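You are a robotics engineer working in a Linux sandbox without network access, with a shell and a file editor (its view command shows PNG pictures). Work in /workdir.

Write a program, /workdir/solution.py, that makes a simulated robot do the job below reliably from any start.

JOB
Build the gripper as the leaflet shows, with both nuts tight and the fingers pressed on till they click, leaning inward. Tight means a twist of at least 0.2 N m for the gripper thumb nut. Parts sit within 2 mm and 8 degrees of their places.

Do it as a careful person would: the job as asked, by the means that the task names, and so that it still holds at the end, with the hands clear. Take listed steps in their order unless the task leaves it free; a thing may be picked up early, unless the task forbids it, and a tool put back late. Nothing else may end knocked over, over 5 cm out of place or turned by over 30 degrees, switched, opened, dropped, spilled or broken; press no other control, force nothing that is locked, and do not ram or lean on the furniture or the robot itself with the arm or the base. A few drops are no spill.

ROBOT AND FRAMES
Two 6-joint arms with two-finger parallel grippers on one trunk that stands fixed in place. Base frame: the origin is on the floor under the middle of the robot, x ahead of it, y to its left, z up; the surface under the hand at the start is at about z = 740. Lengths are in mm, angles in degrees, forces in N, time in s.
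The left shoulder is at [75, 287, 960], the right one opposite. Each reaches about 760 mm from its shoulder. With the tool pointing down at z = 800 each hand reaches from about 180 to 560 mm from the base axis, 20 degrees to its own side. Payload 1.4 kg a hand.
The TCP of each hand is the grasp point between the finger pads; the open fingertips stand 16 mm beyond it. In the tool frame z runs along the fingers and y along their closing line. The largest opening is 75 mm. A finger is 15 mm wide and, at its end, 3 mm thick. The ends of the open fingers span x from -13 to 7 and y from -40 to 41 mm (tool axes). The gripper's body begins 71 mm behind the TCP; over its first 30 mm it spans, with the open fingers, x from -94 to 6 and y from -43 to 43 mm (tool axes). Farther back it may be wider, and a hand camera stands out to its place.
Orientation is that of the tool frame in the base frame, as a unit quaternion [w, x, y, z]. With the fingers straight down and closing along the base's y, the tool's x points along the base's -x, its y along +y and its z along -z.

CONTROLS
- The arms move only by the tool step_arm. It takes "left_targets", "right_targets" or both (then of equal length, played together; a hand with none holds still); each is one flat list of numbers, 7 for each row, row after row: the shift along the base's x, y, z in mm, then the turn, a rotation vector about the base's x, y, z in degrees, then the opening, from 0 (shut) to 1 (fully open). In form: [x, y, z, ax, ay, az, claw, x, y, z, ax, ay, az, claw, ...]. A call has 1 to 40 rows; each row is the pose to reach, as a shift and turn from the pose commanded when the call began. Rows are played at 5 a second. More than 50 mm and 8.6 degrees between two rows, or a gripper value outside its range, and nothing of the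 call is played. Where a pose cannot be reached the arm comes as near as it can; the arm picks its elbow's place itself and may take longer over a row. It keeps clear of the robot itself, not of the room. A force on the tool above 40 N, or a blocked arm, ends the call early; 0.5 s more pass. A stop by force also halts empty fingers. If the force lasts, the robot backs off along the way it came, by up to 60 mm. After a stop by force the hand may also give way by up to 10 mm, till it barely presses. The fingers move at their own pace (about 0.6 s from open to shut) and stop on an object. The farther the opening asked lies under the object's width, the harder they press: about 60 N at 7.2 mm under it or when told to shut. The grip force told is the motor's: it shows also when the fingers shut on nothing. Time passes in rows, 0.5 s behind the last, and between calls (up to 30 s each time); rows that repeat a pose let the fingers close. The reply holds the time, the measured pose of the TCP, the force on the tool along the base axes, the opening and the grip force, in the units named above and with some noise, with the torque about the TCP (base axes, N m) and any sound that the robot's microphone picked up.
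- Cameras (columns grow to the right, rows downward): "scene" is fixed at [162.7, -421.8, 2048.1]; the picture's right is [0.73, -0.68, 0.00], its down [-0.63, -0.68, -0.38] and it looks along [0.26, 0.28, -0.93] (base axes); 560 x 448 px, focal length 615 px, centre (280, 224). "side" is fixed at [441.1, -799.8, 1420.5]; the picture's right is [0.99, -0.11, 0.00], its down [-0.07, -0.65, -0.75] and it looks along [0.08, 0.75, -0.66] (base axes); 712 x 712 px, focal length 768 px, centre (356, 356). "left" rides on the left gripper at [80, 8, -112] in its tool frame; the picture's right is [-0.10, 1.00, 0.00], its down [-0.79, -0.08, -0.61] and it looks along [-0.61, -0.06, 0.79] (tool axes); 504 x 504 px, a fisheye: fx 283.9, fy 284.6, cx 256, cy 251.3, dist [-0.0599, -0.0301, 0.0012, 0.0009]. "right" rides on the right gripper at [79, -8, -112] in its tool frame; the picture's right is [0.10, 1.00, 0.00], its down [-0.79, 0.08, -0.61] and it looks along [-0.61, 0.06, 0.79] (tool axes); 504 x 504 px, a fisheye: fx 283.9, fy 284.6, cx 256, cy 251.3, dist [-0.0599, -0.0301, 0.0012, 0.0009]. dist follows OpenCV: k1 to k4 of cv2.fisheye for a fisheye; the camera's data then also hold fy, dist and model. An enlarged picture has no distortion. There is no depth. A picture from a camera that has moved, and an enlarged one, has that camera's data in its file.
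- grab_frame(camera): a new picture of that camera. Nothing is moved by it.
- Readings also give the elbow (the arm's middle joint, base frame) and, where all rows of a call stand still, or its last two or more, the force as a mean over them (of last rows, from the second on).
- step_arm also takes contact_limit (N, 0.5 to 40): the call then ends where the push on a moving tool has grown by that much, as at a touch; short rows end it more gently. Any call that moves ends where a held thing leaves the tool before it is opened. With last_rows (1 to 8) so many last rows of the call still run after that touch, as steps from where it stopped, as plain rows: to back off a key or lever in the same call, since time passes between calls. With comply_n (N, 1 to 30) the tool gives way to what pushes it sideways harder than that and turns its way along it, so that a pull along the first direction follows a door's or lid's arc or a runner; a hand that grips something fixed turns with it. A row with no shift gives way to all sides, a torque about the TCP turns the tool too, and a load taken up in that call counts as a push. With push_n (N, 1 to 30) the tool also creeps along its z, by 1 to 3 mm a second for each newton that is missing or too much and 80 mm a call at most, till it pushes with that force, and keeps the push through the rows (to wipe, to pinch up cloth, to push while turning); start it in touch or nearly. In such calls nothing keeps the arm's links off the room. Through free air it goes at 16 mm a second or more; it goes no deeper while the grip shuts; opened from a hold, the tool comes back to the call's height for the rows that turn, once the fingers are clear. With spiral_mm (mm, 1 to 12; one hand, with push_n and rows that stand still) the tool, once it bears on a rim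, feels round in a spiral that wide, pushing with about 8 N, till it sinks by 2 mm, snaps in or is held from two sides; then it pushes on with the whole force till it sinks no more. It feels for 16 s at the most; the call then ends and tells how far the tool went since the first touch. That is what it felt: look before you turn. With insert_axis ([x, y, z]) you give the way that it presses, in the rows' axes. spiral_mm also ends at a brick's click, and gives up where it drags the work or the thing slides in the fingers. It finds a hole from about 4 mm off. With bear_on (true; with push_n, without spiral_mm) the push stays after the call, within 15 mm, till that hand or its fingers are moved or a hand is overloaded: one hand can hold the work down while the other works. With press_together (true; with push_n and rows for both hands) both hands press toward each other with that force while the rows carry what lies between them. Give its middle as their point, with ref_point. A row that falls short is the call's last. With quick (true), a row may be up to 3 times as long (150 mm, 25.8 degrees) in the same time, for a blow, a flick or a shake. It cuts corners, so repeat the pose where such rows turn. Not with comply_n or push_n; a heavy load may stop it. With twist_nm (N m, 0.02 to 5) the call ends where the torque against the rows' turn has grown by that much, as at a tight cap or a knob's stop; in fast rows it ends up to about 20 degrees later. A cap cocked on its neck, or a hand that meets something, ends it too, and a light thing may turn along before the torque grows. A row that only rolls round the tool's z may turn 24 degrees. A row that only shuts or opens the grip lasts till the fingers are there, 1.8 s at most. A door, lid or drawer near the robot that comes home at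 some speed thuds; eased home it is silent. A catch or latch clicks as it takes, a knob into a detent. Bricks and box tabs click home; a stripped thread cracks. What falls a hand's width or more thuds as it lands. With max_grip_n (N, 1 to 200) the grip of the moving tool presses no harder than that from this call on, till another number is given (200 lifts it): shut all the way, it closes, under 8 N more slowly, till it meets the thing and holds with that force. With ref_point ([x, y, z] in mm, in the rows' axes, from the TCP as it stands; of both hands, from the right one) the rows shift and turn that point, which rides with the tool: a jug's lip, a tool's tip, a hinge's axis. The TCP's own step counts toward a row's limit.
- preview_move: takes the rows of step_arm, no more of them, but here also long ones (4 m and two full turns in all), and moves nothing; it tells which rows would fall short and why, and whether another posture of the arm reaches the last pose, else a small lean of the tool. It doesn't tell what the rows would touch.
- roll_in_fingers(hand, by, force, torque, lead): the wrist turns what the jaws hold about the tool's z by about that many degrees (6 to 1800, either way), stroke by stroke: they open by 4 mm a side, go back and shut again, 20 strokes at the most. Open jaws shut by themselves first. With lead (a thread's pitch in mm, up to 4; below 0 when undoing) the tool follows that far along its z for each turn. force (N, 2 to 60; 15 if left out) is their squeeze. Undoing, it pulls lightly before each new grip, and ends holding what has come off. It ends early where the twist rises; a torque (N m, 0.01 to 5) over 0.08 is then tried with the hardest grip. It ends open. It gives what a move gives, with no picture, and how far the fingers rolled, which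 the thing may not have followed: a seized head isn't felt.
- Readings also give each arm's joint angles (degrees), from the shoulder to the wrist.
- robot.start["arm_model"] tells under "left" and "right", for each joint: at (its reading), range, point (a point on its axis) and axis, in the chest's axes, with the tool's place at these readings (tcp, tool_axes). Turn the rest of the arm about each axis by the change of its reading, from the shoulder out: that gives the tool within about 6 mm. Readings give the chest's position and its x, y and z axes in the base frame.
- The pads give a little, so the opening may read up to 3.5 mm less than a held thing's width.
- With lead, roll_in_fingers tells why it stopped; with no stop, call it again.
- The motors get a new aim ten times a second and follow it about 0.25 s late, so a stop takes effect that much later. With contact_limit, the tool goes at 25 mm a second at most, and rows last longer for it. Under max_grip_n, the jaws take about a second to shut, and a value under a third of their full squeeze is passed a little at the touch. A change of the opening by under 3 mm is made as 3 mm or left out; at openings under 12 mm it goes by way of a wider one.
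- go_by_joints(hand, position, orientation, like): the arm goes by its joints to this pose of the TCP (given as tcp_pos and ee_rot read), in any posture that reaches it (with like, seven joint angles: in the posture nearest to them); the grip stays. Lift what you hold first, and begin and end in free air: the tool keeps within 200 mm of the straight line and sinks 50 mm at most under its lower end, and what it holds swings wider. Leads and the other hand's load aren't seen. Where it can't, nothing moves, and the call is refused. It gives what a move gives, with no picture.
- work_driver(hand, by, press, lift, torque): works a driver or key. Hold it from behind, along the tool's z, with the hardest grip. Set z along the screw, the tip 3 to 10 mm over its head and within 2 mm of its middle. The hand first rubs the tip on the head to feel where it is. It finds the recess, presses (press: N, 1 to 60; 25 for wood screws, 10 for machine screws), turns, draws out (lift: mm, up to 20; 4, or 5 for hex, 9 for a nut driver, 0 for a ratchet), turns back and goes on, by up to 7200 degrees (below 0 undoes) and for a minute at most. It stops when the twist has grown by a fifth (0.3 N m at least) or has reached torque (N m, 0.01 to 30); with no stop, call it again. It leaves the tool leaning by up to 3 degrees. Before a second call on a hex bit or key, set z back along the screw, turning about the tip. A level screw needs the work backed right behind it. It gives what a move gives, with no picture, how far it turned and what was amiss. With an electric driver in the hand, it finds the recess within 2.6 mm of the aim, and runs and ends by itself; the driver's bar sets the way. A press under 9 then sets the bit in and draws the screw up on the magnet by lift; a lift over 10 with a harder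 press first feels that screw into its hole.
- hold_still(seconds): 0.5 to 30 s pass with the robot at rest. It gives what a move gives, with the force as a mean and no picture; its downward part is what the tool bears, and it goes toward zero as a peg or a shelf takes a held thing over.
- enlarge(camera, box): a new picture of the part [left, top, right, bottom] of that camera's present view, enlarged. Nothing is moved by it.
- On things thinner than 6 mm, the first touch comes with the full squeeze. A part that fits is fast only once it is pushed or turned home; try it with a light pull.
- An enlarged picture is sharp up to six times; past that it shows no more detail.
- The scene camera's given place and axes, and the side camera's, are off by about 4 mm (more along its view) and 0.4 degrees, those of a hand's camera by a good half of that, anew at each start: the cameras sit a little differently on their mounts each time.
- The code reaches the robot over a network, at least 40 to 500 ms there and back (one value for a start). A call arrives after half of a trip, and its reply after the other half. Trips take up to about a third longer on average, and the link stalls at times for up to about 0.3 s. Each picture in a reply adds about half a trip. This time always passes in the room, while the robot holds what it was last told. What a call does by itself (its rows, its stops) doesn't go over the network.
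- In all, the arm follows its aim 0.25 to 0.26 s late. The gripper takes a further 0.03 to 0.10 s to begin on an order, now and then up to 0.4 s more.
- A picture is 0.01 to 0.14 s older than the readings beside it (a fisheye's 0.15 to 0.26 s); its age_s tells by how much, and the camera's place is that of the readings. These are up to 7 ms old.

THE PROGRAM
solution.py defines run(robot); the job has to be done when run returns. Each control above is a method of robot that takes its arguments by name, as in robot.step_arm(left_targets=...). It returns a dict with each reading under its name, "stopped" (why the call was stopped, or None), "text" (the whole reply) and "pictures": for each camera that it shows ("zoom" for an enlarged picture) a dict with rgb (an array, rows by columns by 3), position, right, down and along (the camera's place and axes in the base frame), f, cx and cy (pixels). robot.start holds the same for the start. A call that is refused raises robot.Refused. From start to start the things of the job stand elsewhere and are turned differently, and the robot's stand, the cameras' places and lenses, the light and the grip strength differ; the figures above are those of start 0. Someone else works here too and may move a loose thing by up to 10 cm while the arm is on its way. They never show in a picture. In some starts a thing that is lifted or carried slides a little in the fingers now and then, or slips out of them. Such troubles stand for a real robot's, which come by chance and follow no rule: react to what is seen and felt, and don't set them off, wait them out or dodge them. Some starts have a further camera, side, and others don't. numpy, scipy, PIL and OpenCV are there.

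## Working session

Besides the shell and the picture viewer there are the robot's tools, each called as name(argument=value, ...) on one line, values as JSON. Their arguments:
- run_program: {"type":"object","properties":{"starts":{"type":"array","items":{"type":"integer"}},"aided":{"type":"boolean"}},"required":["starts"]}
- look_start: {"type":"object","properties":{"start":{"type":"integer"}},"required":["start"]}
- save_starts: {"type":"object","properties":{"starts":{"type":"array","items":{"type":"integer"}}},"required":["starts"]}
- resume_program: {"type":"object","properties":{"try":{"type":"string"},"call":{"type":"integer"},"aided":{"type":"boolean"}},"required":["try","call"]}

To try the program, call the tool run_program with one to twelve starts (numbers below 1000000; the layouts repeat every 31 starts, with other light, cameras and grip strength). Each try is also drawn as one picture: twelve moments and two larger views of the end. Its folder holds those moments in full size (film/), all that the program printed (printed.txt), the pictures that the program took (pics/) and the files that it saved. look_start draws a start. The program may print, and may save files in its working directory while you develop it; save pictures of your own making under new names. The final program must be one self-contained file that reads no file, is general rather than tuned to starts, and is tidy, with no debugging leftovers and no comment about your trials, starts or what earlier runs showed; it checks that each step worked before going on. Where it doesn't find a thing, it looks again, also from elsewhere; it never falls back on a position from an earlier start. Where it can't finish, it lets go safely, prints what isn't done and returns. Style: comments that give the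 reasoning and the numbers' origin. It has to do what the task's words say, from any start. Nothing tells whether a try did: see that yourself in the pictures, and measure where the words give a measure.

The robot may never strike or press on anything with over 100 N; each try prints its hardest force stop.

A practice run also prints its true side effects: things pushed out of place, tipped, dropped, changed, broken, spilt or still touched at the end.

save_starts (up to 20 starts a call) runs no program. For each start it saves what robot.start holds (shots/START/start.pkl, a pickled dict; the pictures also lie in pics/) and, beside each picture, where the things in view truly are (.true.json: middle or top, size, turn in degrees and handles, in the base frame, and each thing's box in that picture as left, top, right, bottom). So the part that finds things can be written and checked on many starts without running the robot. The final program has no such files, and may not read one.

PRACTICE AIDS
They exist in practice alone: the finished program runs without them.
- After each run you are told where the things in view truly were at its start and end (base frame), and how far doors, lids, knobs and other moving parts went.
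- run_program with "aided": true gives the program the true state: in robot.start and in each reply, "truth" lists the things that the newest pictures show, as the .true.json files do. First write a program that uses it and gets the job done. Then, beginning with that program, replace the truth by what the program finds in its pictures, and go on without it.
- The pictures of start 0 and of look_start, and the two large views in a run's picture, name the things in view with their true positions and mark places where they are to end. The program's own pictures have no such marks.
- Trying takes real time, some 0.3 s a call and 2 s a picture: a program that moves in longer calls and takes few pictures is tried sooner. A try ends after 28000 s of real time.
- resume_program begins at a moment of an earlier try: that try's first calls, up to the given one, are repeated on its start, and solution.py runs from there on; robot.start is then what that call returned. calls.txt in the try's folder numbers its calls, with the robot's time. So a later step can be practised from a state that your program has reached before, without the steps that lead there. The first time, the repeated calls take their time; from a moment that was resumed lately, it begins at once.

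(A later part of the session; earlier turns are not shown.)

```bash
cd /workdir; cat src/g_arm.py
```

```text
from f_belief import *
# ---------------------------------------------------------------------------------------------
# An arm: where its tool truly is, and how to get it to a true pose in spite of soft joints
# ---------------------------------------------------------------------------------------------
class Trouble(Exception):
    """A step went wrong and has to be begun anew."""


class Slipped(Trouble):
    pass


class Stopped(Trouble):
    pass


def take_picture(robot, camera, box=None):
    if box is None:
        return Picture(robot.grab_frame(camera=camera)["pictures"][camera])
    return Picture(robot.enlarge(camera=camera, box=[float(round(v)) for v in box])["pictures"]["zoom"])


class Onlooker:
    """A camera that is fixed in the room."""

    def __init__(self, robot, name, belief):
        self.robot, self.name, self.lens = robot, name, Picture(robot.start["pictures"][name])
        self.camera = Frame(belief, None, self.lens.told, doubts(4, 4, 8, 0.4, 0.4, 0.4))

    def shoot(self, box=None):
        return take_picture(self.robot, self.name, box)

    def zoom(self, points):
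        size = self.lens.size
        pixels = self.lens.project(apply(inv(self.camera.pose), points))
        half = size / 2 * np.clip((np.ptp(pixels, axis=0) / size).max(), 1 / 6, 1)
        middle = np.clip((pixels.min(0) + pixels.max(0)) / 2, half, size - half)
        return self.shoot(np.r_[middle - half, middle + half])

    def tiles(self, points):
        """Pictures that together show these points with some 1.5 pixels to the mm."""
        ahead = apply(inv(self.camera.pose), points)
        pixels = self.lens.project(ahead)
        pixels = pixels[self.lens.shows(pixels, 0)]
        size = self.lens.size / np.clip(1.5 * np.median(ahead[:, 2]) / self.lens.focal[0], 1, 6)
        first = np.minimum(pixels.min(0), self.lens.size - size)
        last = np.maximum(pixels.max(0) - size, first)
        counts = np.ceil((last - first) / (0.94 * size)).astype(int) + 1
        corners = np.array(list(product(*map(np.linspace, first, last, counts))))
        return [self.shoot(np.r_[corner, corner + size]) for corner in corners
                if np.all((pixels >= corner) & (pixels <= corner + size), 1).any()]


WANDER = 0.04         # degrees: what the model of the flaws leaves unexplained in a joint
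PLAY = 0.15           # degrees: the usual backlash to either side
# Friction holds a joint till its aim leads by a good deal more than these degrees, to either side;
# then it jumps by some 0.4 degrees, which for the elbow is 3 mm at the tool.
STICKING = np.array([0.06, 0.65, 0.2, 0.22, 0.1, 0.18])
STRAIGHTEST = 22.0    # the least that the elbow is to read; it is straight at 14 degrees
ROW_MM, ROW_DEGREES = 30.0, 7.0      # well within what a row may take
# The robot keeps its hands off its stand. As preview_move tells, that acts like a block that ends
# at this x and z, and like these balls round the hand: x, y, z in the tool frame, and radius.
STAND_X, STAND_Z = 174.0, 857.0
PARK_RADIUS = 230.0
JAW_POINT = np.array([PAD_X, 0, JAW_END])
HAND_BALLS = np.array([[-44, 0, -80, 58], [0, 0, 0, 28], [85, 0, -120, 10], [-44, 0, -165, 23]])


class Arm:
    def __init__(self, robot, hand, belief):
        self.robot, self.hand, self.belief = robot, hand, belief
        self.chain = Chain(robot.start, hand)
        self.side = 1 if hand == "left" else -1
        # The flaws, sized from camera views in many postures: each link is off by a millimetre or
        # two, each joint's zero by some degrees, and each joint sags under load and has backlash.
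        links = [block_diag(doubts(1.3, 1.3, 1.3), doubts(0.3, 0.3, 0.3) + 3 ** 2 * np.outer(a, a))
                 for a in self.chain.axes]
        self.span = belief.add(block_diag(*links, doubts(1, 1, 1, 0.3, 0.3, 0.3),
                                          doubts(0.01, 0.1, 0.1, 0.4, 0.4, 0.4), doubts(*[PLAY] * 6)))
        self.wander = belief.add(doubts(*[WANDER] * 6))
        self.lens = Picture(robot.start["pictures"][hand])
        self.camera = Frame(belief, self, inv(self.chain.tool) @ self.lens.told, doubts(2.5, 2.5, 4, 0.3, 0.3, 0.3))
        self.is_calibrated, self.is_at_rest = False, True
        self.q, self.aim = self.chain.at.copy(), self.chain.at.copy()
        self.slack = np.zeros(6)      # where each joint lies in its backlash, from -1 to 1
        self.width = self.opening = min(robot.start[hand + "_width"], MOST_OPENING)
        self.wound = np.zeros(6)      # where each joint's aim lies within STICKING
        self.pressed, self.free, self.deepest = 0.0, self.lead, np.inf
        self.held_width, self.load, self.point = None, 0.0, JAW_POINT
        self.is_adrift = False        # after a stop the robot's aim is known only roughly
        self.shyness = 20.0           # mm kept from the stand: the readings are off by that much
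        self.reply, self.heard = robot.start, []
        self.set_park(0.0)

    def set_park(self, aside):
        """It waits over the mat, with the hand so many mm to the outside of its shoulder."""
        turn = rot(Z * self.side * np.degrees(np.arcsin(aside / PARK_RADIUS)))
        self.parked = pose(self.chain.shoulder * [1, 1, 0] + turn @ [PARK_RADIUS, 0, 990], turn @ rot(Y * 180))

    # ----- where the tool truly is

    def torques(self, q):
        """Gravity's torque on each joint in N m, from a rough guess of the links' masses in kg."""
        links = self.chain.links(q)
        at = [link[:3, 3] / 1000 for link in links]
        masses = [(1, (at[1] + at[2]) / 2, 1.5), (2, (at[2] + at[3]) / 2, 1.0), (3, at[4], 0.5),
                  (4, at[5], 0.4), (5, apply(links[6], [-44, 0, -90]) / 1000, 0.8), (5, at[6], self.load)]
        moments = np.array([sum(kg * (where - at[j]) for last, where, kg in masses if last >= j)
                            for j in range(6)])
        axes = np.array([link[:3, :3] @ axis for link, axis in zip(links, self.chain.axes)])
        return np.sum(np.cross(moments, -9.81 * Z) * axes, 1)

    def links(self, q):
        flaws = self.belief.mean[self.span].reshape(9, 6)
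        extra = flaws[7] * self.torques(q) + flaws[8] * self.slack + self.belief.mean[self.wander]
        return self.chain.links(q + extra, flaws[:7])

    @property
    def pose(self):
        return self.links(self.q)[-1]

    def rates(self, at):
        links, back = self.links(self.q), inv(at)
        joints = self.chain.jacobian(links, at)
        out = np.zeros((6, len(self.belief.mean)))
        out[:, self.span] = np.hstack([carried(back @ link) for link in links]
                                      + [joints * self.torques(self.q), joints * self.slack])
        out[:, self.wander] = joints
        return out

    @property
    def offsets(self):
        """By how many degrees the joints truly stand beyond their readings."""
        return self.chain.inverse(self.pose)[0] - self.q

    def joints_for(self, tool):
        """The readings at which the tool is truly at that pose, or as near as the arm gets."""
        q = self.chain.inverse(tool)[0] - self.offsets
        low, high = (self.chain.limits + [1.5, -1.5]).T
        low[2] = STRAIGHTEST
        q, is_free = np.clip(q, low, high), np.ones(6, bool)
        for _ in range(6):
            links = self.links(q)
            rates = self.chain.jacobian(links, links[-1]) * is_free
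            miss = gap(np.eye(4), inv(links[-1]) @ tool)
            wanted = q + np.linalg.solve(rates.T @ rates + 0.001 * np.eye(6), rates.T @ miss)
            q = np.clip(wanted, low, high)
            is_free &= q == wanted
        return q

    def strain(self, tools, offsets=None):
        """A cost for tool poses near the stand or the end of a joint or of the reach; inf beyond."""
        q, bend = self.chain.inverse(tools)
        offsets = self.offsets if offsets is None else offsets
        q, bend = q - offsets, np.minimum(bend, bend - offsets[2])
        room = np.minimum(q - self.chain.limits[:, 0], self.chain.limits[:, 1] - q).min(-1)
        balls = tools[..., ::2, :3] @ HAND_BALLS[:, :3].T + tools[..., ::2, 3:] - [[STAND_X], [STAND_Z]]
        spare = (np.linalg.norm(np.maximum(balls, 0), axis=-2) - HAND_BALLS[:, 3]).min(-1) - self.shyness
        cost = (np.maximum(34 - bend, 0) + np.maximum(14 - room, 0) + np.maximum(20 - spare, 0)) / 3
        # Folded up tighter than 135 degrees, the hand nears the arm's own base.
        # A hand with its wrist takes up some 105 mm to all sides of its TCP.
        apart = np.linalg.norm(tools[..., :2, 3] - self.other.parked[:2, 3], axis=-1)
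        return np.where((bend > 16) & (bend < 135) & (room > 5) & (spare > 0) & (apart > 230), cost, np.inf)

    def take_joints(self, q):
        change = q - self.q
        self.q = q
        self.slack = np.clip(self.slack - change / PLAY, -1, 1)
        kept = np.exp(-np.abs(change) / 6 - norm(change) / 30)
        self.belief.fade(self.wander, kept, doubts(*WANDER * np.sqrt(1 - kept ** 2)))

    def read(self, reply):
        """The joint angles come rounded to 0.1 degree; the TCP's reading makes them finer."""
        self.reply, self.width, self.is_at_rest = reply, reply[self.hand + "_width"], False
        self.heard += [line for line in reply["text"].splitlines() if line.startswith("heard")]
        w, x, y, z = reply[self.hand + "_ee_rot"]
        told = pose(reply[self.hand + "_tcp_pos"], Rotation.from_quat([x, y, z, w]).as_matrix())
        q = np.array(reply[self.hand + "_joint angles"], float)[JOINTS]
        links = self.chain.links(q)
        weights = 1 / np.array([0.08, 0.08, 0.08, 0.05, 0.05, 0.05])
        rates = self.chain.jacobian(links, links[-1]) * weights[:, None]
        miss = gap(np.eye(4), inv(links[-1]) @ told) * weights
        self.take_joints(q + np.linalg.solve(rates.T @ rates + np.eye(6) / 0.04 ** 2, rates.T @ miss))

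    @property
    def force(self):
        return np.array(self.reply[self.hand + "_wrist_force"])

    @property
    def twist(self):
        """The torque on the tool about the upright."""
        return self.reply[self.hand + "_wrist_torque"][2]

    def shoot(self, box=None):
        """The arm creeps on after a move and a picture is up to 0.26 s old, so it first comes to rest."""
        if not self.is_at_rest:
            self.read(self.robot.hold_still(seconds=0.5))
            self.is_at_rest = True
        return take_picture(self.robot, self.hand, box)

    def zoom(self, points):
        """A picture that is filled by these points of the room. From row 345 down the camera sees
        only its own hand, and near its rim the lens gives no enlargement."""
        size = self.lens.size
        pixels = np.clip(self.lens.project(apply(inv(self.camera.pose), points)), 60, (size[0] - 60, 345))
        half = np.clip(np.ptp(pixels, axis=0).max() / 2 + 14, 42, 190)
        middle = np.clip((pixels.min(0) + pixels.max(0)) / 2, half + 40, size - half - 40)
        return self.shoot(np.r_[middle - half, middle + half])

    # ----- moving

    def play(self, aims, opening=None, pace=1.0, rest=0, **options):
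        """Leads the joints' aim through these, in rows as long as pace allows, and rests some rows."""
        if opening is not None:
            self.opening = float(np.clip(opening, 0, MOST_OPENING))
        path = [self.aim]
        for aim in aims:
            start = path[-1]
            tools = [self.chain.forward(start + (aim - start) * s) for s in (0, 0.25, 0.5, 0.75, 1)]
            longest = max(max(norm(g[:3]) / ROW_MM, norm(g[3:]) / ROW_DEGREES)
                          for g in map(gap, tools, tools[1:]))
            count = max(1, int(np.ceil(4 * longest / pace)))
            path += [start + (aim - start) * (k + 1) / count for k in range(count)]
        path = path[1:] + path[-1:] * rest
        if pace > 1:
            options["quick"] = True
        for first in range(0, len(path), 40):
            rows, origin = path[first:first + 40], self.chain.forward(self.aim)
            for change in np.diff([self.aim, *rows], axis=0):
                self.wound = np.clip(self.wound + change, -STICKING, STICKING)
            targets = [float(v) for q in rows
                       for v in (*gap(origin, self.chain.forward(q)), self.opening / MOST_OPENING)]
            self.read(self.robot.step_arm(**{self.hand + "_targets": targets}, **options))
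            is_short = "out of reach" in self.reply["text"]
            self.aim = rows[-1]
            if self.reply["stopped"] or is_short:
                self.aim, self.wound, self.is_adrift = self.q.copy(), np.zeros(6), True
            self.pressed, self.free, self.deepest = 0.0, self.lead, np.inf
            # The pads give by up to 3.5 mm.
            if self.held_width and self.width < max(self.held_width - 5, self.held_width / 4):
                raise Slipped("it slipped out of the fingers")
            if self.reply["stopped"]:
                raise Stopped(f"the {self.hand} arm was stopped: {self.reply['stopped']}")
            if is_short:
                self.shyness += 10
                raise Trouble(f"the {self.hand} arm doesn't reach there")

    def renew_aim(self):
        """go_by_joints takes a pose of the room, so after it the robot's aim is known again."""
        aim = self.aim if self.load else self.q
        tool = self.chain.forward(aim)
        x, y, z, w = Rotation.from_matrix(tool[:3, :3]).as_quat().tolist()
        try:
            self.read(self.robot.go_by_joints(hand=self.hand, position=tool[:3, 3].tolist(),
                                              orientation=[w, x, y, z], like=np.insert(aim, 2, 0).tolist()))
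        except self.robot.Refused:
            return
        self.aim, self.is_adrift = aim, bool(self.reply["stopped"])

    def follow(self, tools, **options):
        """Moves the aim as the tool would have to move, which keeps the lead that the joints'
        friction takes up."""
        self.play([self.aim + self.joints_for(tool) - self.q for tool in tools], **options)

    def glide(self, tool, **options):
        """To a true pose along a straight line."""
        start = self.pose
        way = gap(start, tool)
        count = int(np.ceil(max(norm(way[:3]) / 12, norm(way[3:]) / 5, 1)))
        self.follow([moved(start, way * (k + 1) / count) for k in range(count)], **options)

    @property
    def pitch_axis(self):
        return self.links(self.q)[1][:3, :3] @ self.chain.axes[1]

    def miss(self, tool, way=Z):
        """What is left to a pose, at the jaws' ends or the held thing's foot: how far down against
        that way, and the rest. Turns under 0.3 degrees are let be: the wrist sticks that much."""
        miss = gap(self.pose @ pose(self.point), tool @ pose(self.point))
        left = -miss[2] / way[2]
        return left, np.r_[miss[:3] + left * way, miss[3:] - np.clip(miss[3:], -0.3, 0.3)]

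    @property
    def height(self):
        return apply(self.chain.forward(self.q), self.point)[2]

    def nudge(self, tool, down, way=Z, give=0.0, gain=0.6):
        """One short step of the aim: so far down, and aside toward that pose. The elbow has the
        roughest jumps, so it gets to its last angle early and then rests, for which the tool's
        pitch may give by so many degrees.

        Force readings drown in the joints' friction, so a touch is told by the aim running ahead:
        pressed counts by how many mm (0.3 to 1.3 N each) since the tool last went down freely."""
        left, aside = self.miss(tool, way)
        links, axis = self.links(self.q), np.r_[way, 0, 0, 0]
        to_joints = np.linalg.inv(self.chain.jacobian(links, pose(apply(links[-1], self.point))))
        step = to_joints @ (aside * np.repeat([gain, min(gain, 0.4)], 3) - down * axis)
        if give:
            pitching = to_joints[:, 3:] @ self.pitch_axis
            whole = to_joints[2] @ (aside - left * axis)
            spared = abs(pitching[2]) * give * (0.4 if left > 8 else 1)
            elbow = (whole - np.clip(whole, -spared, spared)) * np.clip(abs(down) / max(left - 8, 1), 0.4, 0.9)
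            elbow = np.clip(elbow, np.clip(STRAIGHTEST + 2 - self.q[2], -2.5, 0), 2.5)
            step += pitching * np.clip((elbow - step[2]) / pitching[2], -3, 3)
        pressed, free, deepest = self.pressed, self.free, min(self.deepest, self.height)
        # A joint that is to turn back first has to be led across its sticking.
        self.play([self.aim + step + (np.abs(step) > 0.03) * (np.sign(step) * STICKING - self.wound)])
        pressed += down - 2 * max(deepest - self.height, 0)
        if pressed > 0:
            self.pressed, self.free, self.deepest = pressed, free, min(deepest, self.height)

    @property
    def gain(self):
        """A tool that bears on something doesn't follow sideways, and would jump once it is freed."""
        return 0.6 * np.clip(1.5 - self.pressed / 6, 0, 1)

    def approach(self, tool, height, within, way=Z, give=1.0):
        """Down through free air to that height over a pose, steering by the readings. It keeps
        higher while it is off."""
        idle = 0
        for _ in range(30):
            left, aside = self.miss(tool, way)
            left, turn = left - height, np.cross(aside[3:], self.pitch_axis)
            off = max(norm(aside[:3]), 0.7 * norm(turn))
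            if left < 1.0 and off < within + 0.3 * max(idle - 2, 0):
                return
            if self.pressed > 18 or idle > 10:
                break
            down = np.clip(min(0.6 * left + 0.6, left - 0.5 * (off - within)), 0, 8 if self.pressed < 6 else 2.5)
            # A joint that sticks needs more and more.
            self.nudge(tool, down, way, give, max(self.gain, 0.3) + 0.15 * min(idle, 3))
            idle += left < 1.0
        self.ease()
        raise Trouble(f"something is in the {self.hand} hand's way")

    def lower(self, tool, patience, step=1.5, play=0.0, way=Z, give=1.0):
        """Goes down to a pose in short steps, or till the tool is pressed on something by patience
        mm, and tells if it is. It doesn't steer against misses smaller than play."""
        while self.pressed < patience:
            left, aside = self.miss(tool, way)
            if left < 0.5:
                return False
            gain = self.gain * max(0.0, 1 - play / max(norm(aside[:3]), 1e-9))
            self.nudge(tool, min(step, max(1.5, 0.5 * left)), way, give, gain)
        return True

    def wiggle(self):
        """Rubs a tool that bears on something to and fro in all directions, wider and wider, so that
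        it may find an opening. Friction takes up much of each stroke. Tells how far it sank."""
        tool, height = self.pose, self.height
        ends = [rot(Z * 205 * k) @ X * reach for k, reach in enumerate((0, *np.linspace(3, 10, 9), 0))]
        shifts = np.vstack([np.linspace(a, b, 5)[1:] for a, b in zip(ends, ends[1:])])
        twists = 1.5 * np.sin(np.linspace(0, 6 * np.pi, len(shifts)))
        self.follow([shifted(turned(tool, Z * twist, tool[:3, 3]), shift) for shift, twist in zip(shifts, twists)])
        return height - self.height

    def back_off(self, tool, height):
        """Up till it is that high over a pose."""
        for _ in range(4):
            left = self.miss(tool)[0]
            if left < height:
                self.nudge(shifted(tool, Z * (height + 2)), left - height - 2, give=1)

    def ease(self):
        """Takes back the push that has built up."""
        if self.pressed:
            self.relax(self.free)

    @property
    def lead(self):
        return self.aim - self.q, self.wound

    def relax(self, lead):
        """Gives the joints' aim a lead over their readings that it had before."""
        self.play([self.q + lead[0]])
        self.wound, self.free = lead[1], lead

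    def open(self, opening):
        self.held_width, self.load, self.point = None, 0.0, JAW_POINT
        self.play([self.aim], opening, rest=1, max_grip_n=200)

    def shut(self, force):
        self.play([self.aim], 0, rest=2, max_grip_n=force)

    def settle(self):
        """Unwinds the joints, so that a jolt doesn't make one jump."""
        self.play([self.aim - 1.5 * self.wound])
```

```bash
cd /workdir; cat src/a_geom.py src/b_shape.py src/d_parts.py
```

```text
from functools import partial
from itertools import product

import cv2
import numpy as np
from scipy.linalg import block_diag
from scipy.optimize import linear_sum_assignment
from scipy.spatial import ConvexHull
from scipy.spatial.transform import Rotation

# ---------------------------------------------------------------------------------------------
# Rigid poses: 4 x 4 matrices in mm. Angles are in degrees wherever they are written down.
# ---------------------------------------------------------------------------------------------
X, Y, Z = np.eye(3)


def rot(vector):
    """The turn about a vector by its length in degrees."""
    return cv2.Rodrigues(np.radians(np.asarray(vector, float)))[0]


def rotvec(matrix):
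    return np.degrees(Rotation.from_matrix(matrix[:3, :3]).as_rotvec())


def pose(place=(0, 0, 0), turn=None):
    out = np.eye(4)
    out[:3, 3] = place
    if turn is not None:
        out[:3, :3] = turn
    return out


def level(x, y, z, yaw=0.0):
    return pose((x, y, z), rot(Z * yaw))


def inv(p):
    return pose(-p[:3, :3].T @ p[:3, 3], p[:3, :3].T)


def apply(p, points):
    return np.asarray(points, float) @ p[:3, :3].T + p[:3, 3]


def shifted(p, by):
    return pose(p[:3, 3] + by, p[:3, :3])


def turned(p, vector, about):
    """The pose after a turn about a point."""
    turn = rot(vector)
    return pose(about + turn @ (p[:3, 3] - about), turn @ p[:3, :3])


def norm(v):
    return float(np.linalg.norm(v))


def unit(v):
    return v / np.maximum(np.linalg.norm(v, axis=-1, keepdims=True), 1e-12)


def wrap(angle, period=360.0):
    return (angle + period / 2) % period - period / 2


def yaw_of(p):
    return float(np.degrees(np.arctan2(p[1, 0], p[0, 0])))


def angle_between(a, b):
    return float(np.degrees(np.arccos(np.clip(unit(a) @ unit(b), -1, 1))))


def gap(a, b):
    """From pose a to pose b: the shift (mm) and the turn (degrees), in the outer frame's axes."""
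    return np.r_[b[:3, 3] - a[:3, 3], rotvec(b[:3, :3] @ a[:3, :3].T)]


def moved(p, by):
    """The reverse of gap."""
    return pose(p[:3, 3] + by[:3], rot(by[3:]) @ p[:3, :3])


def displaced(by, about=np.zeros(3)):
    """The motion that turns by by[3:] about a point and then shifts by by[:3]."""
    turn = rot(by[3:])
    return pose(by[:3] + about - turn @ about, turn)


def carried(p):
    """Maps a small displacement of the frame p, in its own axes, to the outer frame's."""
    out = np.zeros((6, 6))
    out[:3, :3] = out[3:, 3:] = p[:3, :3]
    out[:3, 3:] = np.radians(np.cross(p[:3, 3], p[:3, :3].T)).T
    return out


def doubts(*sigmas):
    """The covariance of independent errors."""
    return np.diag(np.square(np.array(sigmas, float)))


from a_geom import *
# ---------------------------------------------------------------------------------------------
# Shapes: convex prisms, less convex holes. A shape knows its edges, to be fitted to pictures,
# and its volume, to tell what it hides and what it would touch.
# ---------------------------------------------------------------------------------------------
class Solid:
    """The convex hull of some corners."""

    def __init__(self, corners):
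        self.corners = np.array(corners, float)
        planes = np.unique(np.round(ConvexHull(self.corners).equations, 5), axis=0)
        self.normals, self.offsets = planes[:, :3], -planes[:, 3]

    def depth(self, points):
        """How far points lie inside; negative outside."""
        return np.min(self.offsets - points @ self.normals.T, -1)

    def crossing(self, start, ways, grow):
        """Where the rays start + t * ways enter and leave the solid, grown by so many mm."""
        rate = ways @ self.normals.T
        rate = np.where(np.abs(rate) < 1e-9, 1e-9, rate)
        t = (self.offsets + grow - self.normals @ start) / rate
        return np.where(rate < 0, t, -np.inf).max(1), np.where(rate > 0, t, np.inf).min(1)

    def edges(self, pitch):
        """Rows of [point, tangent, normal, other normal, radius, side]. side is +-1 for the two
        outlines of a cylinder, whose point lies on the axis, and 0 for a true edge."""
        on_face = np.abs(self.corners @ self.normals.T - self.offsets) < 0.01
        rows = []
        for i, j in zip(*np.triu_indices(len(self.corners), 1)):
            faces = self.normals[on_face[i] & on_face[j]]
            if len(faces) == 2:
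                rows += edge_rows(self.corners[i], self.corners[j], *faces, pitch)
        return np.array(rows)


def edge_rows(a, b, n1, n2, pitch, radius=0.0, side=0):
    count = max(1, int(round(norm(b - a) / pitch + 0.01)))
    return [np.r_[a + s * (b - a), unit(b - a), n1, n2, radius, side]
            for s in (np.arange(count) + 0.5) / count]


class Prism(Solid):
    """A convex outline (counter-clockwise) drawn out from z0 to z1.

    corner and fillet are the radii of its upright and of its level edges; frame places it."""

    def __init__(self, outline, z0, z1, corner=0.0, fillet=0.0, frame=np.eye(4), is_round=False):
        super().__init__(apply(frame, [[*p, z] for z in (z0, z1) for p in outline]))
        self.outline, self.z0, self.z1 = np.array(outline, float), z0, z1
        self.corner, self.fillet, self.frame, self.is_round = corner, fillet, frame, is_round

    def edges(self, pitch):
        ring = np.c_[self.outline, np.zeros(len(self.outline))]
        sides = np.cross(unit(np.roll(ring, -1, 0) - ring), Z)
        low, high = Z * (self.z0 + self.fillet), Z * (self.z1 - self.fillet)
        rows = []
        for i, (a, b, n) in enumerate(zip(ring, np.roll(ring, -1, 0), sides)):
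            trim = unit(b - a) * self.corner
            for z, up in ((self.z0, -Z), (self.z1, Z)):
                rows += edge_rows(a + trim + Z * z, b - trim + Z * z, n, up, pitch, self.fillet)
            if not self.is_round:
                rows += edge_rows(a + low, a + high, sides[i - 1], n, pitch, self.corner)
        if self.is_round:
            middle = ring.mean(0)
            radius = sides[0] @ (ring[0] - middle)
            for side in (-1, 1):
                rows += edge_rows(middle + low, middle + high, X, X, pitch, radius, side)
        rows = np.array(rows)
        rows[:, :3] = apply(self.frame, rows[:, :3])
        rows[:, 3:12] = (rows[:, 3:12].reshape(-1, 3) @ self.frame[:3, :3].T).reshape(-1, 9)
        return rows


def box(x0, x1, y0, y1, z0, z1, corner=0.0, fillet=0.0, frame=np.eye(4)):
    return Prism([[x0, y0], [x1, y0], [x1, y1], [x0, y1]], z0, z1, corner, fillet, frame)


def cylinder(x, y, diameter, z0, z1, fillet=0.0):
    count = int(np.clip(2 * diameter, 16, 40))
    angles = np.arange(count) * 2 * np.pi / count
    radius = diameter / 2 / np.cos(np.pi / count)
    outline = np.c_[x + radius * np.cos(angles), y + radius * np.sin(angles)]
    return Prism(outline, z0, z1, 0.0, fillet, is_round=True)


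class Shape:
    """seams are prisms whose level edges show as lines on a flat face, where that has at least
    seam_scale pixels to the mm. stress tells how many times each point of an edge is to count in a fit."""

    def __init__(self, solids, holes=(), seams=(), seam_scale=0.0, pitch=2.0, stress=lambda points: 1):
        self.solids, self.holes = list(solids), list(holes)
        self.corners = np.vstack([s.corners for s in self.solids])
        self.middle = (self.corners.min(0) + self.corners.max(0)) / 2
        self.half = np.ptp(self.corners, axis=0) / 2
        self.radius = np.linalg.norm(self.corners - self.middle, axis=1).max()
        rows = np.vstack([p.edges(pitch) for p in self.solids + self.holes])
        of_hole = np.arange(len(rows)) >= sum(len(p.edges(pitch)) for p in self.solids)
        # Round a true edge, matter fills clearly more or clearly less than half of a small circle.
        angles = np.radians(np.arange(2.5, 360, 5))
        across = np.cross(rows[:, 3:6], rows[:, 6:9])
        probes = rows[:, None, :3] + 0.2 * (np.cos(angles)[:, None] * rows[:, None, 6:9]
                                            + np.sin(angles)[:, None] * across[:, None])
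        filled = self.contains(probes).mean(1)
        is_outline = rows[:, 13] != 0
        keep = np.where(is_outline, ~of_hole, (np.abs(filled - 0.5) > 0.04) & (filled % 1 > 0))
        sharp = ~is_outline & (of_hole | (filled > 0.5))
        rows[sharp, 12] = 0
        rows = np.c_[rows, sharp, 0 * sharp][keep]
        for seam in seams:
            lines = seam.edges(pitch)
            lines = lines[np.abs(lines[:, 9:12] @ seam.frame[:3, 2]) > 0.9]
            rows = np.vstack([rows, np.c_[lines, np.tile([1, seam_scale], (len(lines), 1))]])
        rows = np.repeat(rows, stress(rows[:, :3]), 0)
        self.points, self.tangents, self.n1, self.n2 = np.split(rows[:, :12], 4, 1)
        self.radii, self.side, self.sharp, self.least_scale = rows[:, 12], rows[:, 13], rows[:, 14] > 0, rows[:, 15]
        self.skin = self.points[self.side == 0]
        # A hole's walls are those of its faces that have matter behind them.
        self.walls = []
        for hole in self.holes:
            middle = hole.corners.mean(0)
            behind = middle + hole.normals * (hole.offsets - hole.normals @ middle + 0.2)[:, None]
            self.walls.append(self.contains(behind))

    def contains(self, points):
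        inside = np.any([s.depth(points) > 0 for s in self.solids], 0)
        for hole in self.holes:
            inside &= hole.depth(points) < 0
        return inside

    def distance(self, points):
        """How far points lie outside, at least; negative inside."""
        outside = np.min([-s.depth(points) for s in self.solids], 0)
        for hole, is_wall in zip(self.holes, self.walls):
            outside = np.maximum(outside, np.min(hole.offsets[is_wall] - points @ hole.normals[is_wall].T, -1))
        return outside

    def hides(self, eye, points, grow=-0.3):
        """Which of the points can't be seen from the eye; both are in the shape's frame."""
        ways = points - eye
        hidden = np.zeros(len(points), bool)
        to_middle = self.middle - eye
        near = np.linalg.norm(np.cross(unit(ways), to_middle), axis=1) < self.radius + grow + 1
        if not near.any():
            return hidden
        ways = ways[near]
        voids = [hole.crossing(eye, ways, 0.3 + max(grow, 0) * ~is_wall)
                 for hole, is_wall in zip(self.holes, self.walls)]
        for solid in self.solids:
            enter, leave = solid.crossing(eye, ways, grow)
            enter, leave = np.maximum(enter, 0), np.minimum(leave, 1)
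            blocked = enter < leave
            for void_enter, void_leave in voids:
                blocked &= (enter < void_enter) | (leave > void_leave)
            hidden[near] |= blocked
        return hidden

    def edge_points(self, eye, focal):
        """Where each edge shows to an eye, where it would if not rounded, and if it can be seen."""
        view = unit(eye - self.points)
        facing1, facing2 = np.sum(view * self.n1, 1), np.sum(view * self.n2, 1)
        grazing = unit(np.cross(self.tangents, view))
        outward = unit(self.n1 + self.n2)
        is_round = self.side != 0
        sign = np.where(is_round, self.side, np.sign(np.sum(grazing * outward, 1)))
        is_outline = is_round | ((facing1 > 0) != (facing2 > 0))
        # A rounded edge is a cylinder: its outline lies where the view grazes it.
        to_axis = outward / np.sum(outward * self.n1, 1, keepdims=True) * ~is_round[:, None]
        way = np.where(is_outline[:, None], grazing * sign[:, None], outward)
        points = self.points + self.radii[:, None] * (way - to_axis)
        # Within the outline, a well rounded edge shows only as a gleam, whose place shifts.
        faces = is_round | self.sharp | ((np.maximum(facing1, facing2) > 0.02)
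                                         & (is_outline | (self.radii < 1.1)))
        faces &= self.least_scale <= np.maximum(facing1, 0) * focal / norm(eye - self.middle)
        return points, np.where(is_round[:, None], points, self.points), faces


def clearance(these, those, enough=10.0):
    """The least gap between two lists of (shape, pose), or enough if it is wider."""
    least = enough
    for a, at_a in these:
        for b, at_b in those:
            b_in_a = inv(at_a) @ at_b
            if norm(apply(b_in_a, b.middle) - a.middle) > a.radius + b.radius + least:
                continue
            for one, other, place in ((a, b, b_in_a), (b, a, inv(b_in_a))):
                points = apply(place, other.skin)
                points = points[np.all(np.abs(points - one.middle) < one.half + least, 1)]
                if len(points):
                    least = min(least, one.distance(points).min())
    return least


from c_view import *
# ---------------------------------------------------------------------------------------------
# The kit. Sizes in mm, measured by fitting these shapes to enlarged pictures of the parts.
# Each frame has z up as the part is built in, with its origin in the part's underside.
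# ---------------------------------------------------------------------------------------------
STUD_X = 66.0
TOOTH_PITCH = np.pi * 1.5      # module 1.5: the pinion has 16 teeth and is 27 mm across


def plate(height, holes):
    """The guide frame and the cover share the body's outline and its two stud holes."""
    for_studs = [cylinder(x, 0, 8.8, 0, height) for x in (-STUD_X, STUD_X)]
    return Shape([box(-76, 76, -29, 29, 0, height, 4, 0.3)], holes + for_studs, pitch=3)


def slider():
    """Its origin lies under the post; the rack runs toward -x."""
    teeth = [Prism([[x - 1.7, 13.87], [x - 0.5, 10.5], [x + 0.5, 10.5], [x + 1.7, 13.87]], 0, 10)
             for x in -9.55 - TOOTH_PITCH * np.arange(9)]
    return Shape([box(-7, 7, -8, 13.87, 0, 10), box(-51, 7, 13.87, 22, 0, 10),
                  box(-6.6, 6.6, -7, 7, 10, 17.8, 0.8, 0.8),
                  box(-5.4, 5.4, -6, 6, 17.8, 30.8, 1, 1)] + teeth, pitch=1.5)


def pinion():
    tooth = [[9.6, -1.55], [13.4, -0.52], [13.4, 0.52], [9.6, 1.55]]
    teeth = [Prism(tooth, 0, 10, frame=level(0, 0, 0, 22.5 * k)) for k in range(16)]
    return Shape([cylinder(0, 0, 20.25, 0, 10)] + teeth, [cylinder(0, 0, 6.3, 0, 10)], pitch=2.5)


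def finger():
    """Its origin lies under the socket; it leans toward -x."""
    on_edge = pose(turn=np.c_[X, Z, -Y])
    bend = [[-9, 20], [9, 20], [-2, 36], [-14, 36], [-14, 30]]
    return Shape([box(-9, 9, -10, 10, 0, 20, 0.4, 0.3), Prism(bend, -10, 10, 0, 0.3, on_edge),
                  box(-11, -5, -7, 7, 36, 57, 1, 1)], [box(-5.8, 5.8, -6.4, 6.4, 0, 14)],
                 [box(-9, 9, -10, 10, 14.1, 14.11)], pitch=1.5)


def tip():
    """Its wide faces are ribbed, and on its narrow ones a groove runs under its top."""
    lines = [box(-6.55, 6.55, -8, 8, z, z + 3) for z in (4.7, 10.7, 16.7)] + [box(-5, 5, -10.5, 10.5, 22.1, 22.2)]
    return Shape([box(-6.55, 6.55, -10.5, 10.5, 0, 26, 1.6, 1.6)], [box(-3.3, 3.3, -7.3, 7.3, 0, 22)],
                 lines, seam_scale=1.7, pitch=1.5)


SHAPES = {
    "body": Shape([box(-76, 76, -29, 29, 8, 40, 4, 0.3), cylinder(0, 0, 83.8, 0.3, 7.3, 0.8)]
                  + [cylinder(x, 0, *sizes) for x in (-STUD_X, STUD_X)
                     for sizes in ((7.85, 40, 87.3), (5.9, 88.1, 88.3))],
                  [box(-30.4, 10.4, -10.4, 10.4, 16, 40)], pitch=3),
    "servo": Shape([box(-20, 20, -10, 10, 0, 35.7, 1, 1), cylinder(10, 0, 5.8, 35.7, 52, 1.5)],
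                   seams=[box(-20.1, 20.1, -10.1, 10.1, 12.3, 24.2, 1)]),
    "spacer": Shape([cylinder(0, 0, 16, 0, 12, 0.5)], [cylinder(0, 0, 8.8, 0, 12)]),
    "frame": plate(16.5, [box(-41, 41, -22.4, 22.4, 6, 16.5), cylinder(0, 0, 9, 0, 6)]),
    "pinion": pinion(),
    "slider": slider(),
    "cover": plate(5.8, [box(x, x + 29.6, -7.5, 7.5, 0, 5.8) for x in (-41.6, 12)]),
    "nut": Shape([cylinder(0, 0, 25.3, 4, 14), cylinder(0, 0, 14, 0, 4)],
                 [cylinder(0, 0, 9.6, 9, 14)]),
    "finger": finger(),
    "tip": tip(),
    "tray": Shape([box(-120, 120, -125, 125, 0, 12, 10, 1)],
                  [box(-117, 117, -122, 122, 4, 12, 8)], pitch=6),
}

# The robot's hand in its tool frame, measured the same way.
MOST_OPENING = 75.0
JAW_END = 16.0       # the jaws end this far beyond the TCP
PAD_X = -1.0         # the middle of their ends


def jaw(side, sections, **options):
    """Sections are (z, back x, front x, thickness); the pad lies in y = 0."""
    rings = [[[x, side * y, z] for x in (back, front) for y in (0, thick)]
             for z, back, front, thick in sections]
    return Shape([Solid(a + b) for a, b in zip(rings, rings[1:])], **options)


def jaw_stress(points):
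    """Only the short edge at its end tells how far out a jaw is; the pad's front edge hardly shows."""
    x, y, z = points.T
    return np.where(x < 5.3, 1, np.where(z > JAW_END - 0.1, 8, np.abs(y) > 0.1))


JAW_SECTIONS = [(JAW_END, -5.9, 5.4, 2.85), (-11.2, -29.1, 5.55, 7.55), (-50, -51.7, 6.2, 23.1)]
JAWS = {side: jaw(side, JAW_SECTIONS) for side in (-1, 1)}
JAW_OUTLINES = {side: jaw(side, JAW_SECTIONS, pitch=1, stress=jaw_stress) for side in (-1, 1)}
JAW_ROOTS = {side: jaw(side, [(-44, -48, 7, 21), (-58, -94, 7, 25), (-71, -94, 7, 25)], pitch=12)
             for side in (-1, 1)}
PALM = Shape([box(-94, 8, -50, 50, -105, -62), box(-94, -10, -34, 34, -200, -105)], pitch=12)
CAMERA_ARM = Shape([box(70, 104, -24, 24, -137, -102), box(-10, 70, -12, 12, -138, -112)], pitch=12)


def hand_shapes(tool, opening):
    """The hand as a list of (shape, pose)."""
    jaws = [(shapes[side], tool @ pose(Y * side * opening / 2))
            for shapes in (JAWS, JAW_ROOTS) for side in (-1, 1)]
    return jaws + [(PALM, tool), (CAMERA_ARM, tool)]
```

```bash
cd /workdir; cat src/c_view.py src/e_kin.py
```

```text
from b_shape import *
# ---------------------------------------------------------------------------------------------
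# Pictures, and the fit of shapes to the edges in them
# ---------------------------------------------------------------------------------------------
class Picture:
    """A picture with its lens. Points are given to it in the camera's frame (right, down, along)."""

    def __init__(self, data):
        self.rgb = np.asarray(data["rgb"])
        self.size = np.array(self.rgb.shape[1::-1])
        axes = np.c_[data["right"], data["down"], data["along"]]
        self.told = pose(data["position"], Rotation.from_matrix(axes).as_matrix())
        self.focal = np.array([data["f"], data.get("fy", data["f"])], float)
        # The given centre counts from the picture's corner, pixel numbers from a pixel's middle.
        self.centre = np.array([data["cx"], data["cy"]], float) - 0.5
        self.dist = data.get("dist")
        self.is_fisheye = data.get("model") == "fisheye"
        self._tones, self._maps = None, {}

    def project(self, points):
        flat = points[..., :2] / np.maximum(points[..., 2:], 1e-3)
        if self.is_fisheye:
            radius = np.maximum(np.linalg.norm(flat, axis=-1, keepdims=True), 1e-9)
            angle = np.arctan(radius)
            flat = flat / radius * angle * np.polyval([*self.dist[::-1], 1], angle ** 2)
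        return flat * self.focal + self.centre

    def shows(self, pixels, margin=3):
        inside = np.all((pixels >= margin) & (pixels <= self.size - 1 - margin), -1)
        if self.is_fisheye:      # its picture is round
            inside &= np.linalg.norm((pixels - self.centre) / self.focal, axis=-1) < 0.9
        return inside

    def rays(self, pixels):
        """For a picture without distortion."""
        flat = (np.asarray(pixels, float) - self.centre) / self.focal
        return np.concatenate([flat, np.ones_like(flat[..., :1])], -1)

    @property
    def tones(self):
        """Brightness and two colour differences. The offset of 25 keeps the grain of dark parts
        down where a slope is taken as a share of the brightness."""
        if self._tones is None:
            r, g, b = cv2.split(self.rgb.astype(np.float32))
            tones = cv2.merge([(r + g + b) / 3 + 25, 0.8 * (r - g), 0.8 * (b - g)])
            self._tones = cv2.GaussianBlur(tones, (0, 0), 0.7)
        return self._tones

    def edge_maps(self, shrink):
        """For eight directions, how sure an edge across it is (0 to 1), in the shrunk picture."""
        if shrink not in self._maps:
            small = cv2.resize(self.tones, None, fx=1 / shrink, fy=1 / shrink,
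                               interpolation=cv2.INTER_AREA)
            gx, gy = (cv2.Sobel(small, cv2.CV_32F, *d, scale=1 / 8) for d in ((1, 0), (0, 1)))
            xx, xy, yy = ((a * b).sum(2) / small[..., 0] ** 2
                          for a, b in ((gx, gx), (gx, gy), (gy, gy)))
            maps = []
            for angle in np.arange(8) * np.pi / 8:
                c, s = np.float32(np.cos(angle)), np.float32(np.sin(angle))
                across = np.sqrt(np.maximum(c * c * xx + 2 * c * s * xy + s * s * yy, 0))
                along = np.sqrt(np.maximum(s * s * xx - 2 * c * s * xy + c * c * yy, 0))
                step = np.maximum(across - 1.5 * along, 0)
                sure = step ** 2 / (step ** 2 + 0.02 ** 2)
                # Less what is usual round there: a patch full of edges matches nothing in special.
                maps.append(cv2.GaussianBlur(sure, (0, 0), 0.7) - 0.7 * cv2.blur(sure, (11, 11)))
            self._maps[shrink] = np.array(maps)
        return self._maps[shrink]

    def find_edges(self, pixels, normals, reach):
        """The peaks of the colour's slope along each normal, within reach pixels:
        their offsets and strengths (0 to 1), both of shape (points, candidates)."""
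        steps = np.arange(-reach - 2, reach + 3, dtype=np.float32)
        tangents = normals[:, ::-1] * [1, -1]
        profile = 0
        for aside in (-1.5, 0, 1.5):
            at = (pixels + aside * tangents)[:, None] + steps[:, None] * normals[:, None]
            profile = profile + cv2.remap(self.tones, at.astype(np.float32), None, cv2.INTER_LINEAR,
                                          borderMode=cv2.BORDER_REPLICATE) / 3
        slope = np.linalg.norm(profile[:, 2:] - profile[:, :-2], axis=2) / 2
        before, here, after = slope[:, :-2], slope[:, 1:-1], slope[:, 2:]
        is_peak = (here > before) & (here >= after)
        offsets = steps[2:-2] + 0.5 * (before - after) / np.minimum(before - 2 * here + after, -1e-6)
        here = here / profile[:, 2:-2, 0]
        strengths = here ** 2 / (here ** 2 + 0.015 ** 2) * (0.6 + 0.4 * here / (here + 0.08))
        return np.where(is_peak, offsets, 0), strengths * is_peak


class Edges:
    """The edges of some shapes that a picture should show.

    parts is a list of (shape, pose) in one frame, which lies at where in the camera's frame.
    screens, in the camera's frame, only hide; they are grown by margin, being less sure."""

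    def __init__(self, picture, where, parts, screens=(), margin=1.0, most=500):
        eye = inv(where)[:3, 3]
        found = []
        for number, (shape, place) in enumerate(parts):
            points, keen, faces = shape.edge_points(apply(inv(place), eye), picture.focal[0])
            found.append(np.c_[apply(place, points), shape.tangents @ place[:3, :3].T,
                               apply(place, keen), np.full(len(points), number),
                               np.arange(len(points))][faces])
        found = np.vstack(found)
        ahead = apply(where, found[:, :3])
        found = found[picture.shows(picture.project(ahead)) & (ahead[:, 2] > 20)
                      & (unit(ahead)[:, 2] > 0.35)]
        found = found[np.linspace(0, len(found) - 1, min(len(found), 2 * most)).astype(int)]
        self.in_frame = len(found)
        for group, frame, grow in ((parts, np.eye(4), -0.3), (screens, where, margin)):
            for shape, place in group:
                back = inv(place) @ frame
                found = found[~shape.hides(apply(back, eye), apply(back, found[:, 6:9]), grow)]
        # An edge seen nearly end on gives no direction.
        found = found[np.abs(np.sum(unit(found[:, :3] - eye) * found[:, 3:6], 1)) < 0.97]
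        self.picture, self.points, self.tangents = picture, found[:, :3], found[:, 3:6]
        self.part, self.index = found[:, 9], found[:, 10]

    def __len__(self):
        return len(self.points)

    def project(self, where):
        """Their pixels and their normals in the picture."""
        pixels = self.picture.project(apply(where, self.points))
        along = self.picture.project(apply(where, self.points + 0.1 * self.tangents)) - pixels
        return pixels, unit(along[:, ::-1] * [1, -1])

    def rates(self, where, normals, about):
        """Pixels along the normals for each mm and degree that the shapes move in their frame."""
        pixels = self.picture.project(apply(where, self.points))
        per_mm = np.stack([np.sum((self.picture.project(apply(where, self.points + 0.01 * axis))
                                   - pixels) * normals, 1) / 0.01 for axis in (X, Y, Z)], 1)
        return np.c_[per_mm, np.radians(np.cross(self.points - about, per_mm))]

    def match(self, where, spread):
        """For each edge, the offset in pixels to the picture's edge that is likely the same,
        when they are some spread pixels apart, and how much to trust it (0 to 1)."""
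        pixels, normals = self.project(where)
        offsets, strengths = self.picture.find_edges(pixels, normals, int(np.ceil(2.5 * spread)))
        odds = strengths * np.exp(-0.5 * (offsets / spread) ** 2)
        total = odds.sum(1)
        offset = (odds * offsets).sum(1) / np.maximum(total, 1e-9)
        return offset, total / (total + 0.15), odds.max(1), normals

    def shift_scores(self, where, shrink, reach):
        """How well the edges match at each shift of up to reach pixels of the shrunk picture."""
        pixels, normals = self.project(where)
        maps = np.pad(self.picture.edge_maps(shrink), ((0, 0), (reach, reach), (reach, reach)))
        cells = np.round((pixels + 0.5) / shrink - 0.5).astype(int)
        cells = np.clip(cells, 0, np.array(maps.shape[:0:-1]) - 2 * reach - 1)
        channels = np.round(np.arctan2(normals[:, 1], normals[:, 0]) / (np.pi / 8)).astype(int) % 8
        windows = np.lib.stride_tricks.sliding_window_view(maps, (2 * reach + 1,) * 2, (1, 2))
        return windows[channels, cells[:, 1], cells[:, 0]].mean(0)


class Fit:
    """A pose found in pictures. quality (0 to 1) is the share of its edges that were found."""

    def __init__(self, where, offset, information, quality, count):
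        self.where, self.offset, self.information = where, offset, information
        self.quality, self.count, self.is_accepted = quality, count, False

    def __bool__(self):
        return self.is_accepted


def refine(pictures, where, parts, screens, doubt, about, offset=np.zeros(6), spreads=(4, 3, 2, 1.3)):
    """Pulls the parts onto the pictures' edges. The pictures are of one camera at one place.

    doubt is the 6 x 6 covariance of the parts' displacement from where, about that point."""
    prior = np.linalg.inv(doubt)
    information, quality = np.zeros((6, 6)), np.zeros(1)
    for number, spread in enumerate(spreads):
        if number in (0, len(spreads) - 1):
            now = where @ displaced(offset, about)
            seen = [e for e in (Edges(p, now, parts, screens) for p in pictures) if len(e) >= 6]
        for _ in range(2 if seen else 0):
            now = where @ displaced(offset, about)
            information, pull, quality = np.zeros((6, 6)), np.zeros(6), []
            for edges in seen:
                miss, trust, sure, normals = edges.match(now, spread)
                rates = edges.rates(now, normals, about)
                # Neighbours on an edge share their errors, so many points count as some 60.
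                trust = trust * min(1.0, 60 / len(edges)) / (0.4 * spread) ** 2
                information += rates.T @ (rates * trust[:, None])
                pull += rates.T @ (miss * trust)
                quality.append(sure)
            offset = offset + 1.2 * np.linalg.solve(information + prior, pull - prior @ offset)
            quality = np.concatenate(quality)
    return Fit(where @ displaced(offset, about), offset, information, float(quality.mean()),
               len(quality))


def locate(pictures, where, parts, screens, doubt, about, tries=3):
    """Like refine, but first searches all that the doubt allows, in the first picture."""
    picture = pictures[0]
    edges = Edges(picture, where, parts, screens, most=150)
    if len(edges) < 6:
        return Fit(where, np.zeros(6), np.zeros((6, 6)), 0.0, 0)
    # What each of six independent one-sigma displacements does in the picture: a shift of the
    # whole, which is searched at once, and a rest, whose largest two ways are tried step by step.
    root = np.linalg.cholesky(doubt)
    flow = np.stack([edges.rates(where, np.tile(axis, (len(edges), 1)), about) @ root
                     for axis in np.eye(2)], 1)
    shift = flow.mean(0)
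    unshift = shift.T @ np.linalg.inv(shift @ shift.T + 0.25 * np.eye(2))
    rest = (flow @ (np.eye(6) - unshift @ shift)).reshape(-1, 6) / np.sqrt(len(edges))
    _, sizes, ways = np.linalg.svd(rest, full_matrices=False)
    pixels, _ = edges.project(where)
    span = 3 * np.linalg.norm(shift, axis=1).max()
    shrink = int(np.clip(round(max(span / 30, np.ptp(pixels, axis=0).max() / 110)), 1, 5))
    reach = int(np.clip(span / shrink + 2, 3, 45))
    cells = np.stack(np.meshgrid(*[np.arange(-reach, reach + 1)] * 2), -1) * shrink
    counts = [int(min(limit, 2.6 * size / (1.3 * shrink))) for size, limit in zip(sizes, (6, 2))]
    peaks = []
    for a in np.arange(-counts[0], counts[0] + 1) * 2.6 / (counts[0] + 0.5):
        for b in np.arange(-counts[1], counts[1] + 1) * 2.6 / (counts[1] + 0.5):
            base = (np.eye(6) - unshift @ shift) @ (a * ways[0] + b * ways[1])
            sigmas = base + cells @ unshift.T
            scores = edges.shift_scores(where @ displaced(root @ base, about), shrink, reach)
            scores = (scores - 0.004 * np.sum(sigmas ** 2, -1)).astype(np.float32)
            is_peak = scores >= cv2.dilate(scores, np.ones((5, 5)))
            for k in np.argsort(-scores[is_peak])[:2]:
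                peaks.append((scores[is_peak][k], sigmas[is_peak][k]))
    peaks.sort(key=lambda peak: -peak[0])
    starts = []
    for score, sigmas in peaks:
        apart = [np.sqrt(np.mean((flow @ (sigmas - other)) ** 2)) for other in starts]
        if len(starts) < tries and score > 0.7 * peaks[0][0] and min(apart, default=99) > 2.5 * shrink:
            starts.append(sigmas)
    # Among close edges, such as teeth, a wide reach may lead a good start astray, so the best one
    # is also tried without.
    starts, spreads = starts or [np.zeros(6)], (2 * shrink + 2, 1.5 * shrink + 1.5, shrink + 1, 2, 1.3)
    fits = [refine(pictures, where, parts, screens, doubt, about, root @ sigmas, spreads[first:])
            for sigmas, first in [(starts[0], 2), *product(starts, [0])]]
    return max(fits, key=lambda fit: fit.quality - 0.003 * fit.offset @ np.linalg.solve(doubt, fit.offset))


from d_parts import *
# ---------------------------------------------------------------------------------------------
# The arm's kinematics as its motors read it, from robot.start["arm_model"]
# ---------------------------------------------------------------------------------------------
JOINTS = [0, 1, 3, 4, 5, 6]      # the third of the seven listed joints is fixed


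class Chain:
    """Base yaw, three parallel pitch joints, a wrist swing and a roll."""

    def __init__(self, start, hand):
        model = start["arm_model"][hand]
        chest = np.array(start["chest position"], float).round()
        self.at = np.array(model["at"], float)[JOINTS]
        self.limits = np.array(model["range"], float)[JOINTS]
        self.points = np.array(model["point"], float)[JOINTS] + chest
        self.axes = unit(np.array(model["axis"], float)[JOINTS])
        turn = Rotation.from_matrix(np.array(model["tool_axes"]).T).as_matrix()
        self.tool = pose(model["tcp"] + chest, turn)
        self.shoulder = np.r_[self.points[0, :2], self.points[1, 2]]
        self.wrist = self.points[5] + self.axes[5] * (self.axes[5] @ (self.points[4] - self.points[5]))

    def links(self, q, flaws=np.zeros((7, 6))):
        """The poses of the six links (on their joints, with the base's axes at the start) and of
        the tool. flaws displaces each of them."""
        motion, out = np.eye(4), []
        for j in range(6):
            turn = rot(flaws[j, 3:]) @ rot(self.axes[j] * (q[j] - self.at[j]))
            out.append(motion @ pose(self.points[j] + flaws[j, :3]))
            motion = out[-1] @ pose(-turn @ self.points[j], turn)
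        return out + [motion @ self.tool @ displaced(flaws[6])]

    def forward(self, q):
        return self.links(q)[-1]

    def jacobian(self, links, at):
        """How the frame at moves, in its own axes, for each degree of a joint."""
        back = inv(at)
        return np.stack([carried(back @ link)[:, 3:] @ axis
                         for link, axis in zip(links, self.axes)], 1)

    def inverse(self, tools):
        """For one tool pose or many: the joint angles, with the elbow up, and how far the elbow
        is bent (0 where the pose is out of reach)."""
        up, pitch, swing, roll = self.axes[[0, 1, 4, 5]]
        motion = tools @ inv(self.tool)
        wrist = motion[..., :3, :3] @ self.wrist + motion[..., :3, 3] - self.shoulder
        ahead = np.cross(pitch, Z)
        heading = np.arctan2(wrist[..., 1], wrist[..., 0])
        ahead_now = np.stack([np.cos(heading), np.sin(heading), 0 * heading], -1)
        roll_now = motion[..., :3, :3] @ roll
        aside = np.sum(roll_now * np.cross(Z, ahead_now), -1)
        swung = (np.arcsin(np.clip(aside, -1, 1)) - np.arcsin(roll @ pitch)) \
            * np.sign(np.cross(swing, roll) @ pitch)

        # In the arm's plane, points are complex numbers and a pitch is a factor of length 1.
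        def in_plane(v, ahead=ahead):
            return np.sum(v * ahead, -1) - 1j * v[..., 2]

        upper, elbow, lower = (in_plane(p - self.shoulder) for p in self.points[1:4])
        pitched = in_plane(roll_now, ahead_now) / in_plane(roll)
        pitched = pitched / np.maximum(np.abs(pitched), 1e-9)
        span = in_plane(wrist, ahead_now) - pitched * in_plane(self.wrist - self.points[3]) - upper
        a, b = elbow - upper, lower - elbow
        bend = np.arccos(np.clip((np.abs(span) ** 2 - abs(a) ** 2 - abs(b) ** 2)
                                 / (2 * abs(a * b)), -1, 1))
        at_elbow = bend - np.angle(b / a)
        at_shoulder = np.angle(span / (a + b * np.exp(1j * at_elbow)))
        swing_now = pitched * in_plane(swing)
        swing_now = swing_now.real[..., None] * ahead_now - swing_now.imag[..., None] * Z
        rolled = motion[..., :3, :3] @ swing
        changes = [(heading - np.arctan2(ahead[1], ahead[0])) * up[2], at_shoulder, at_elbow,
                   np.angle(pitched) - at_shoulder - at_elbow, swung,
                   np.arctan2(np.sum(np.cross(swing_now, rolled) * roll_now, -1),
                              np.sum(swing_now * rolled, -1))]
        middle = self.limits.mean(1)
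        return wrap(self.at + np.degrees(np.stack(changes, -1)) - middle) + middle, np.degrees(bend)
```

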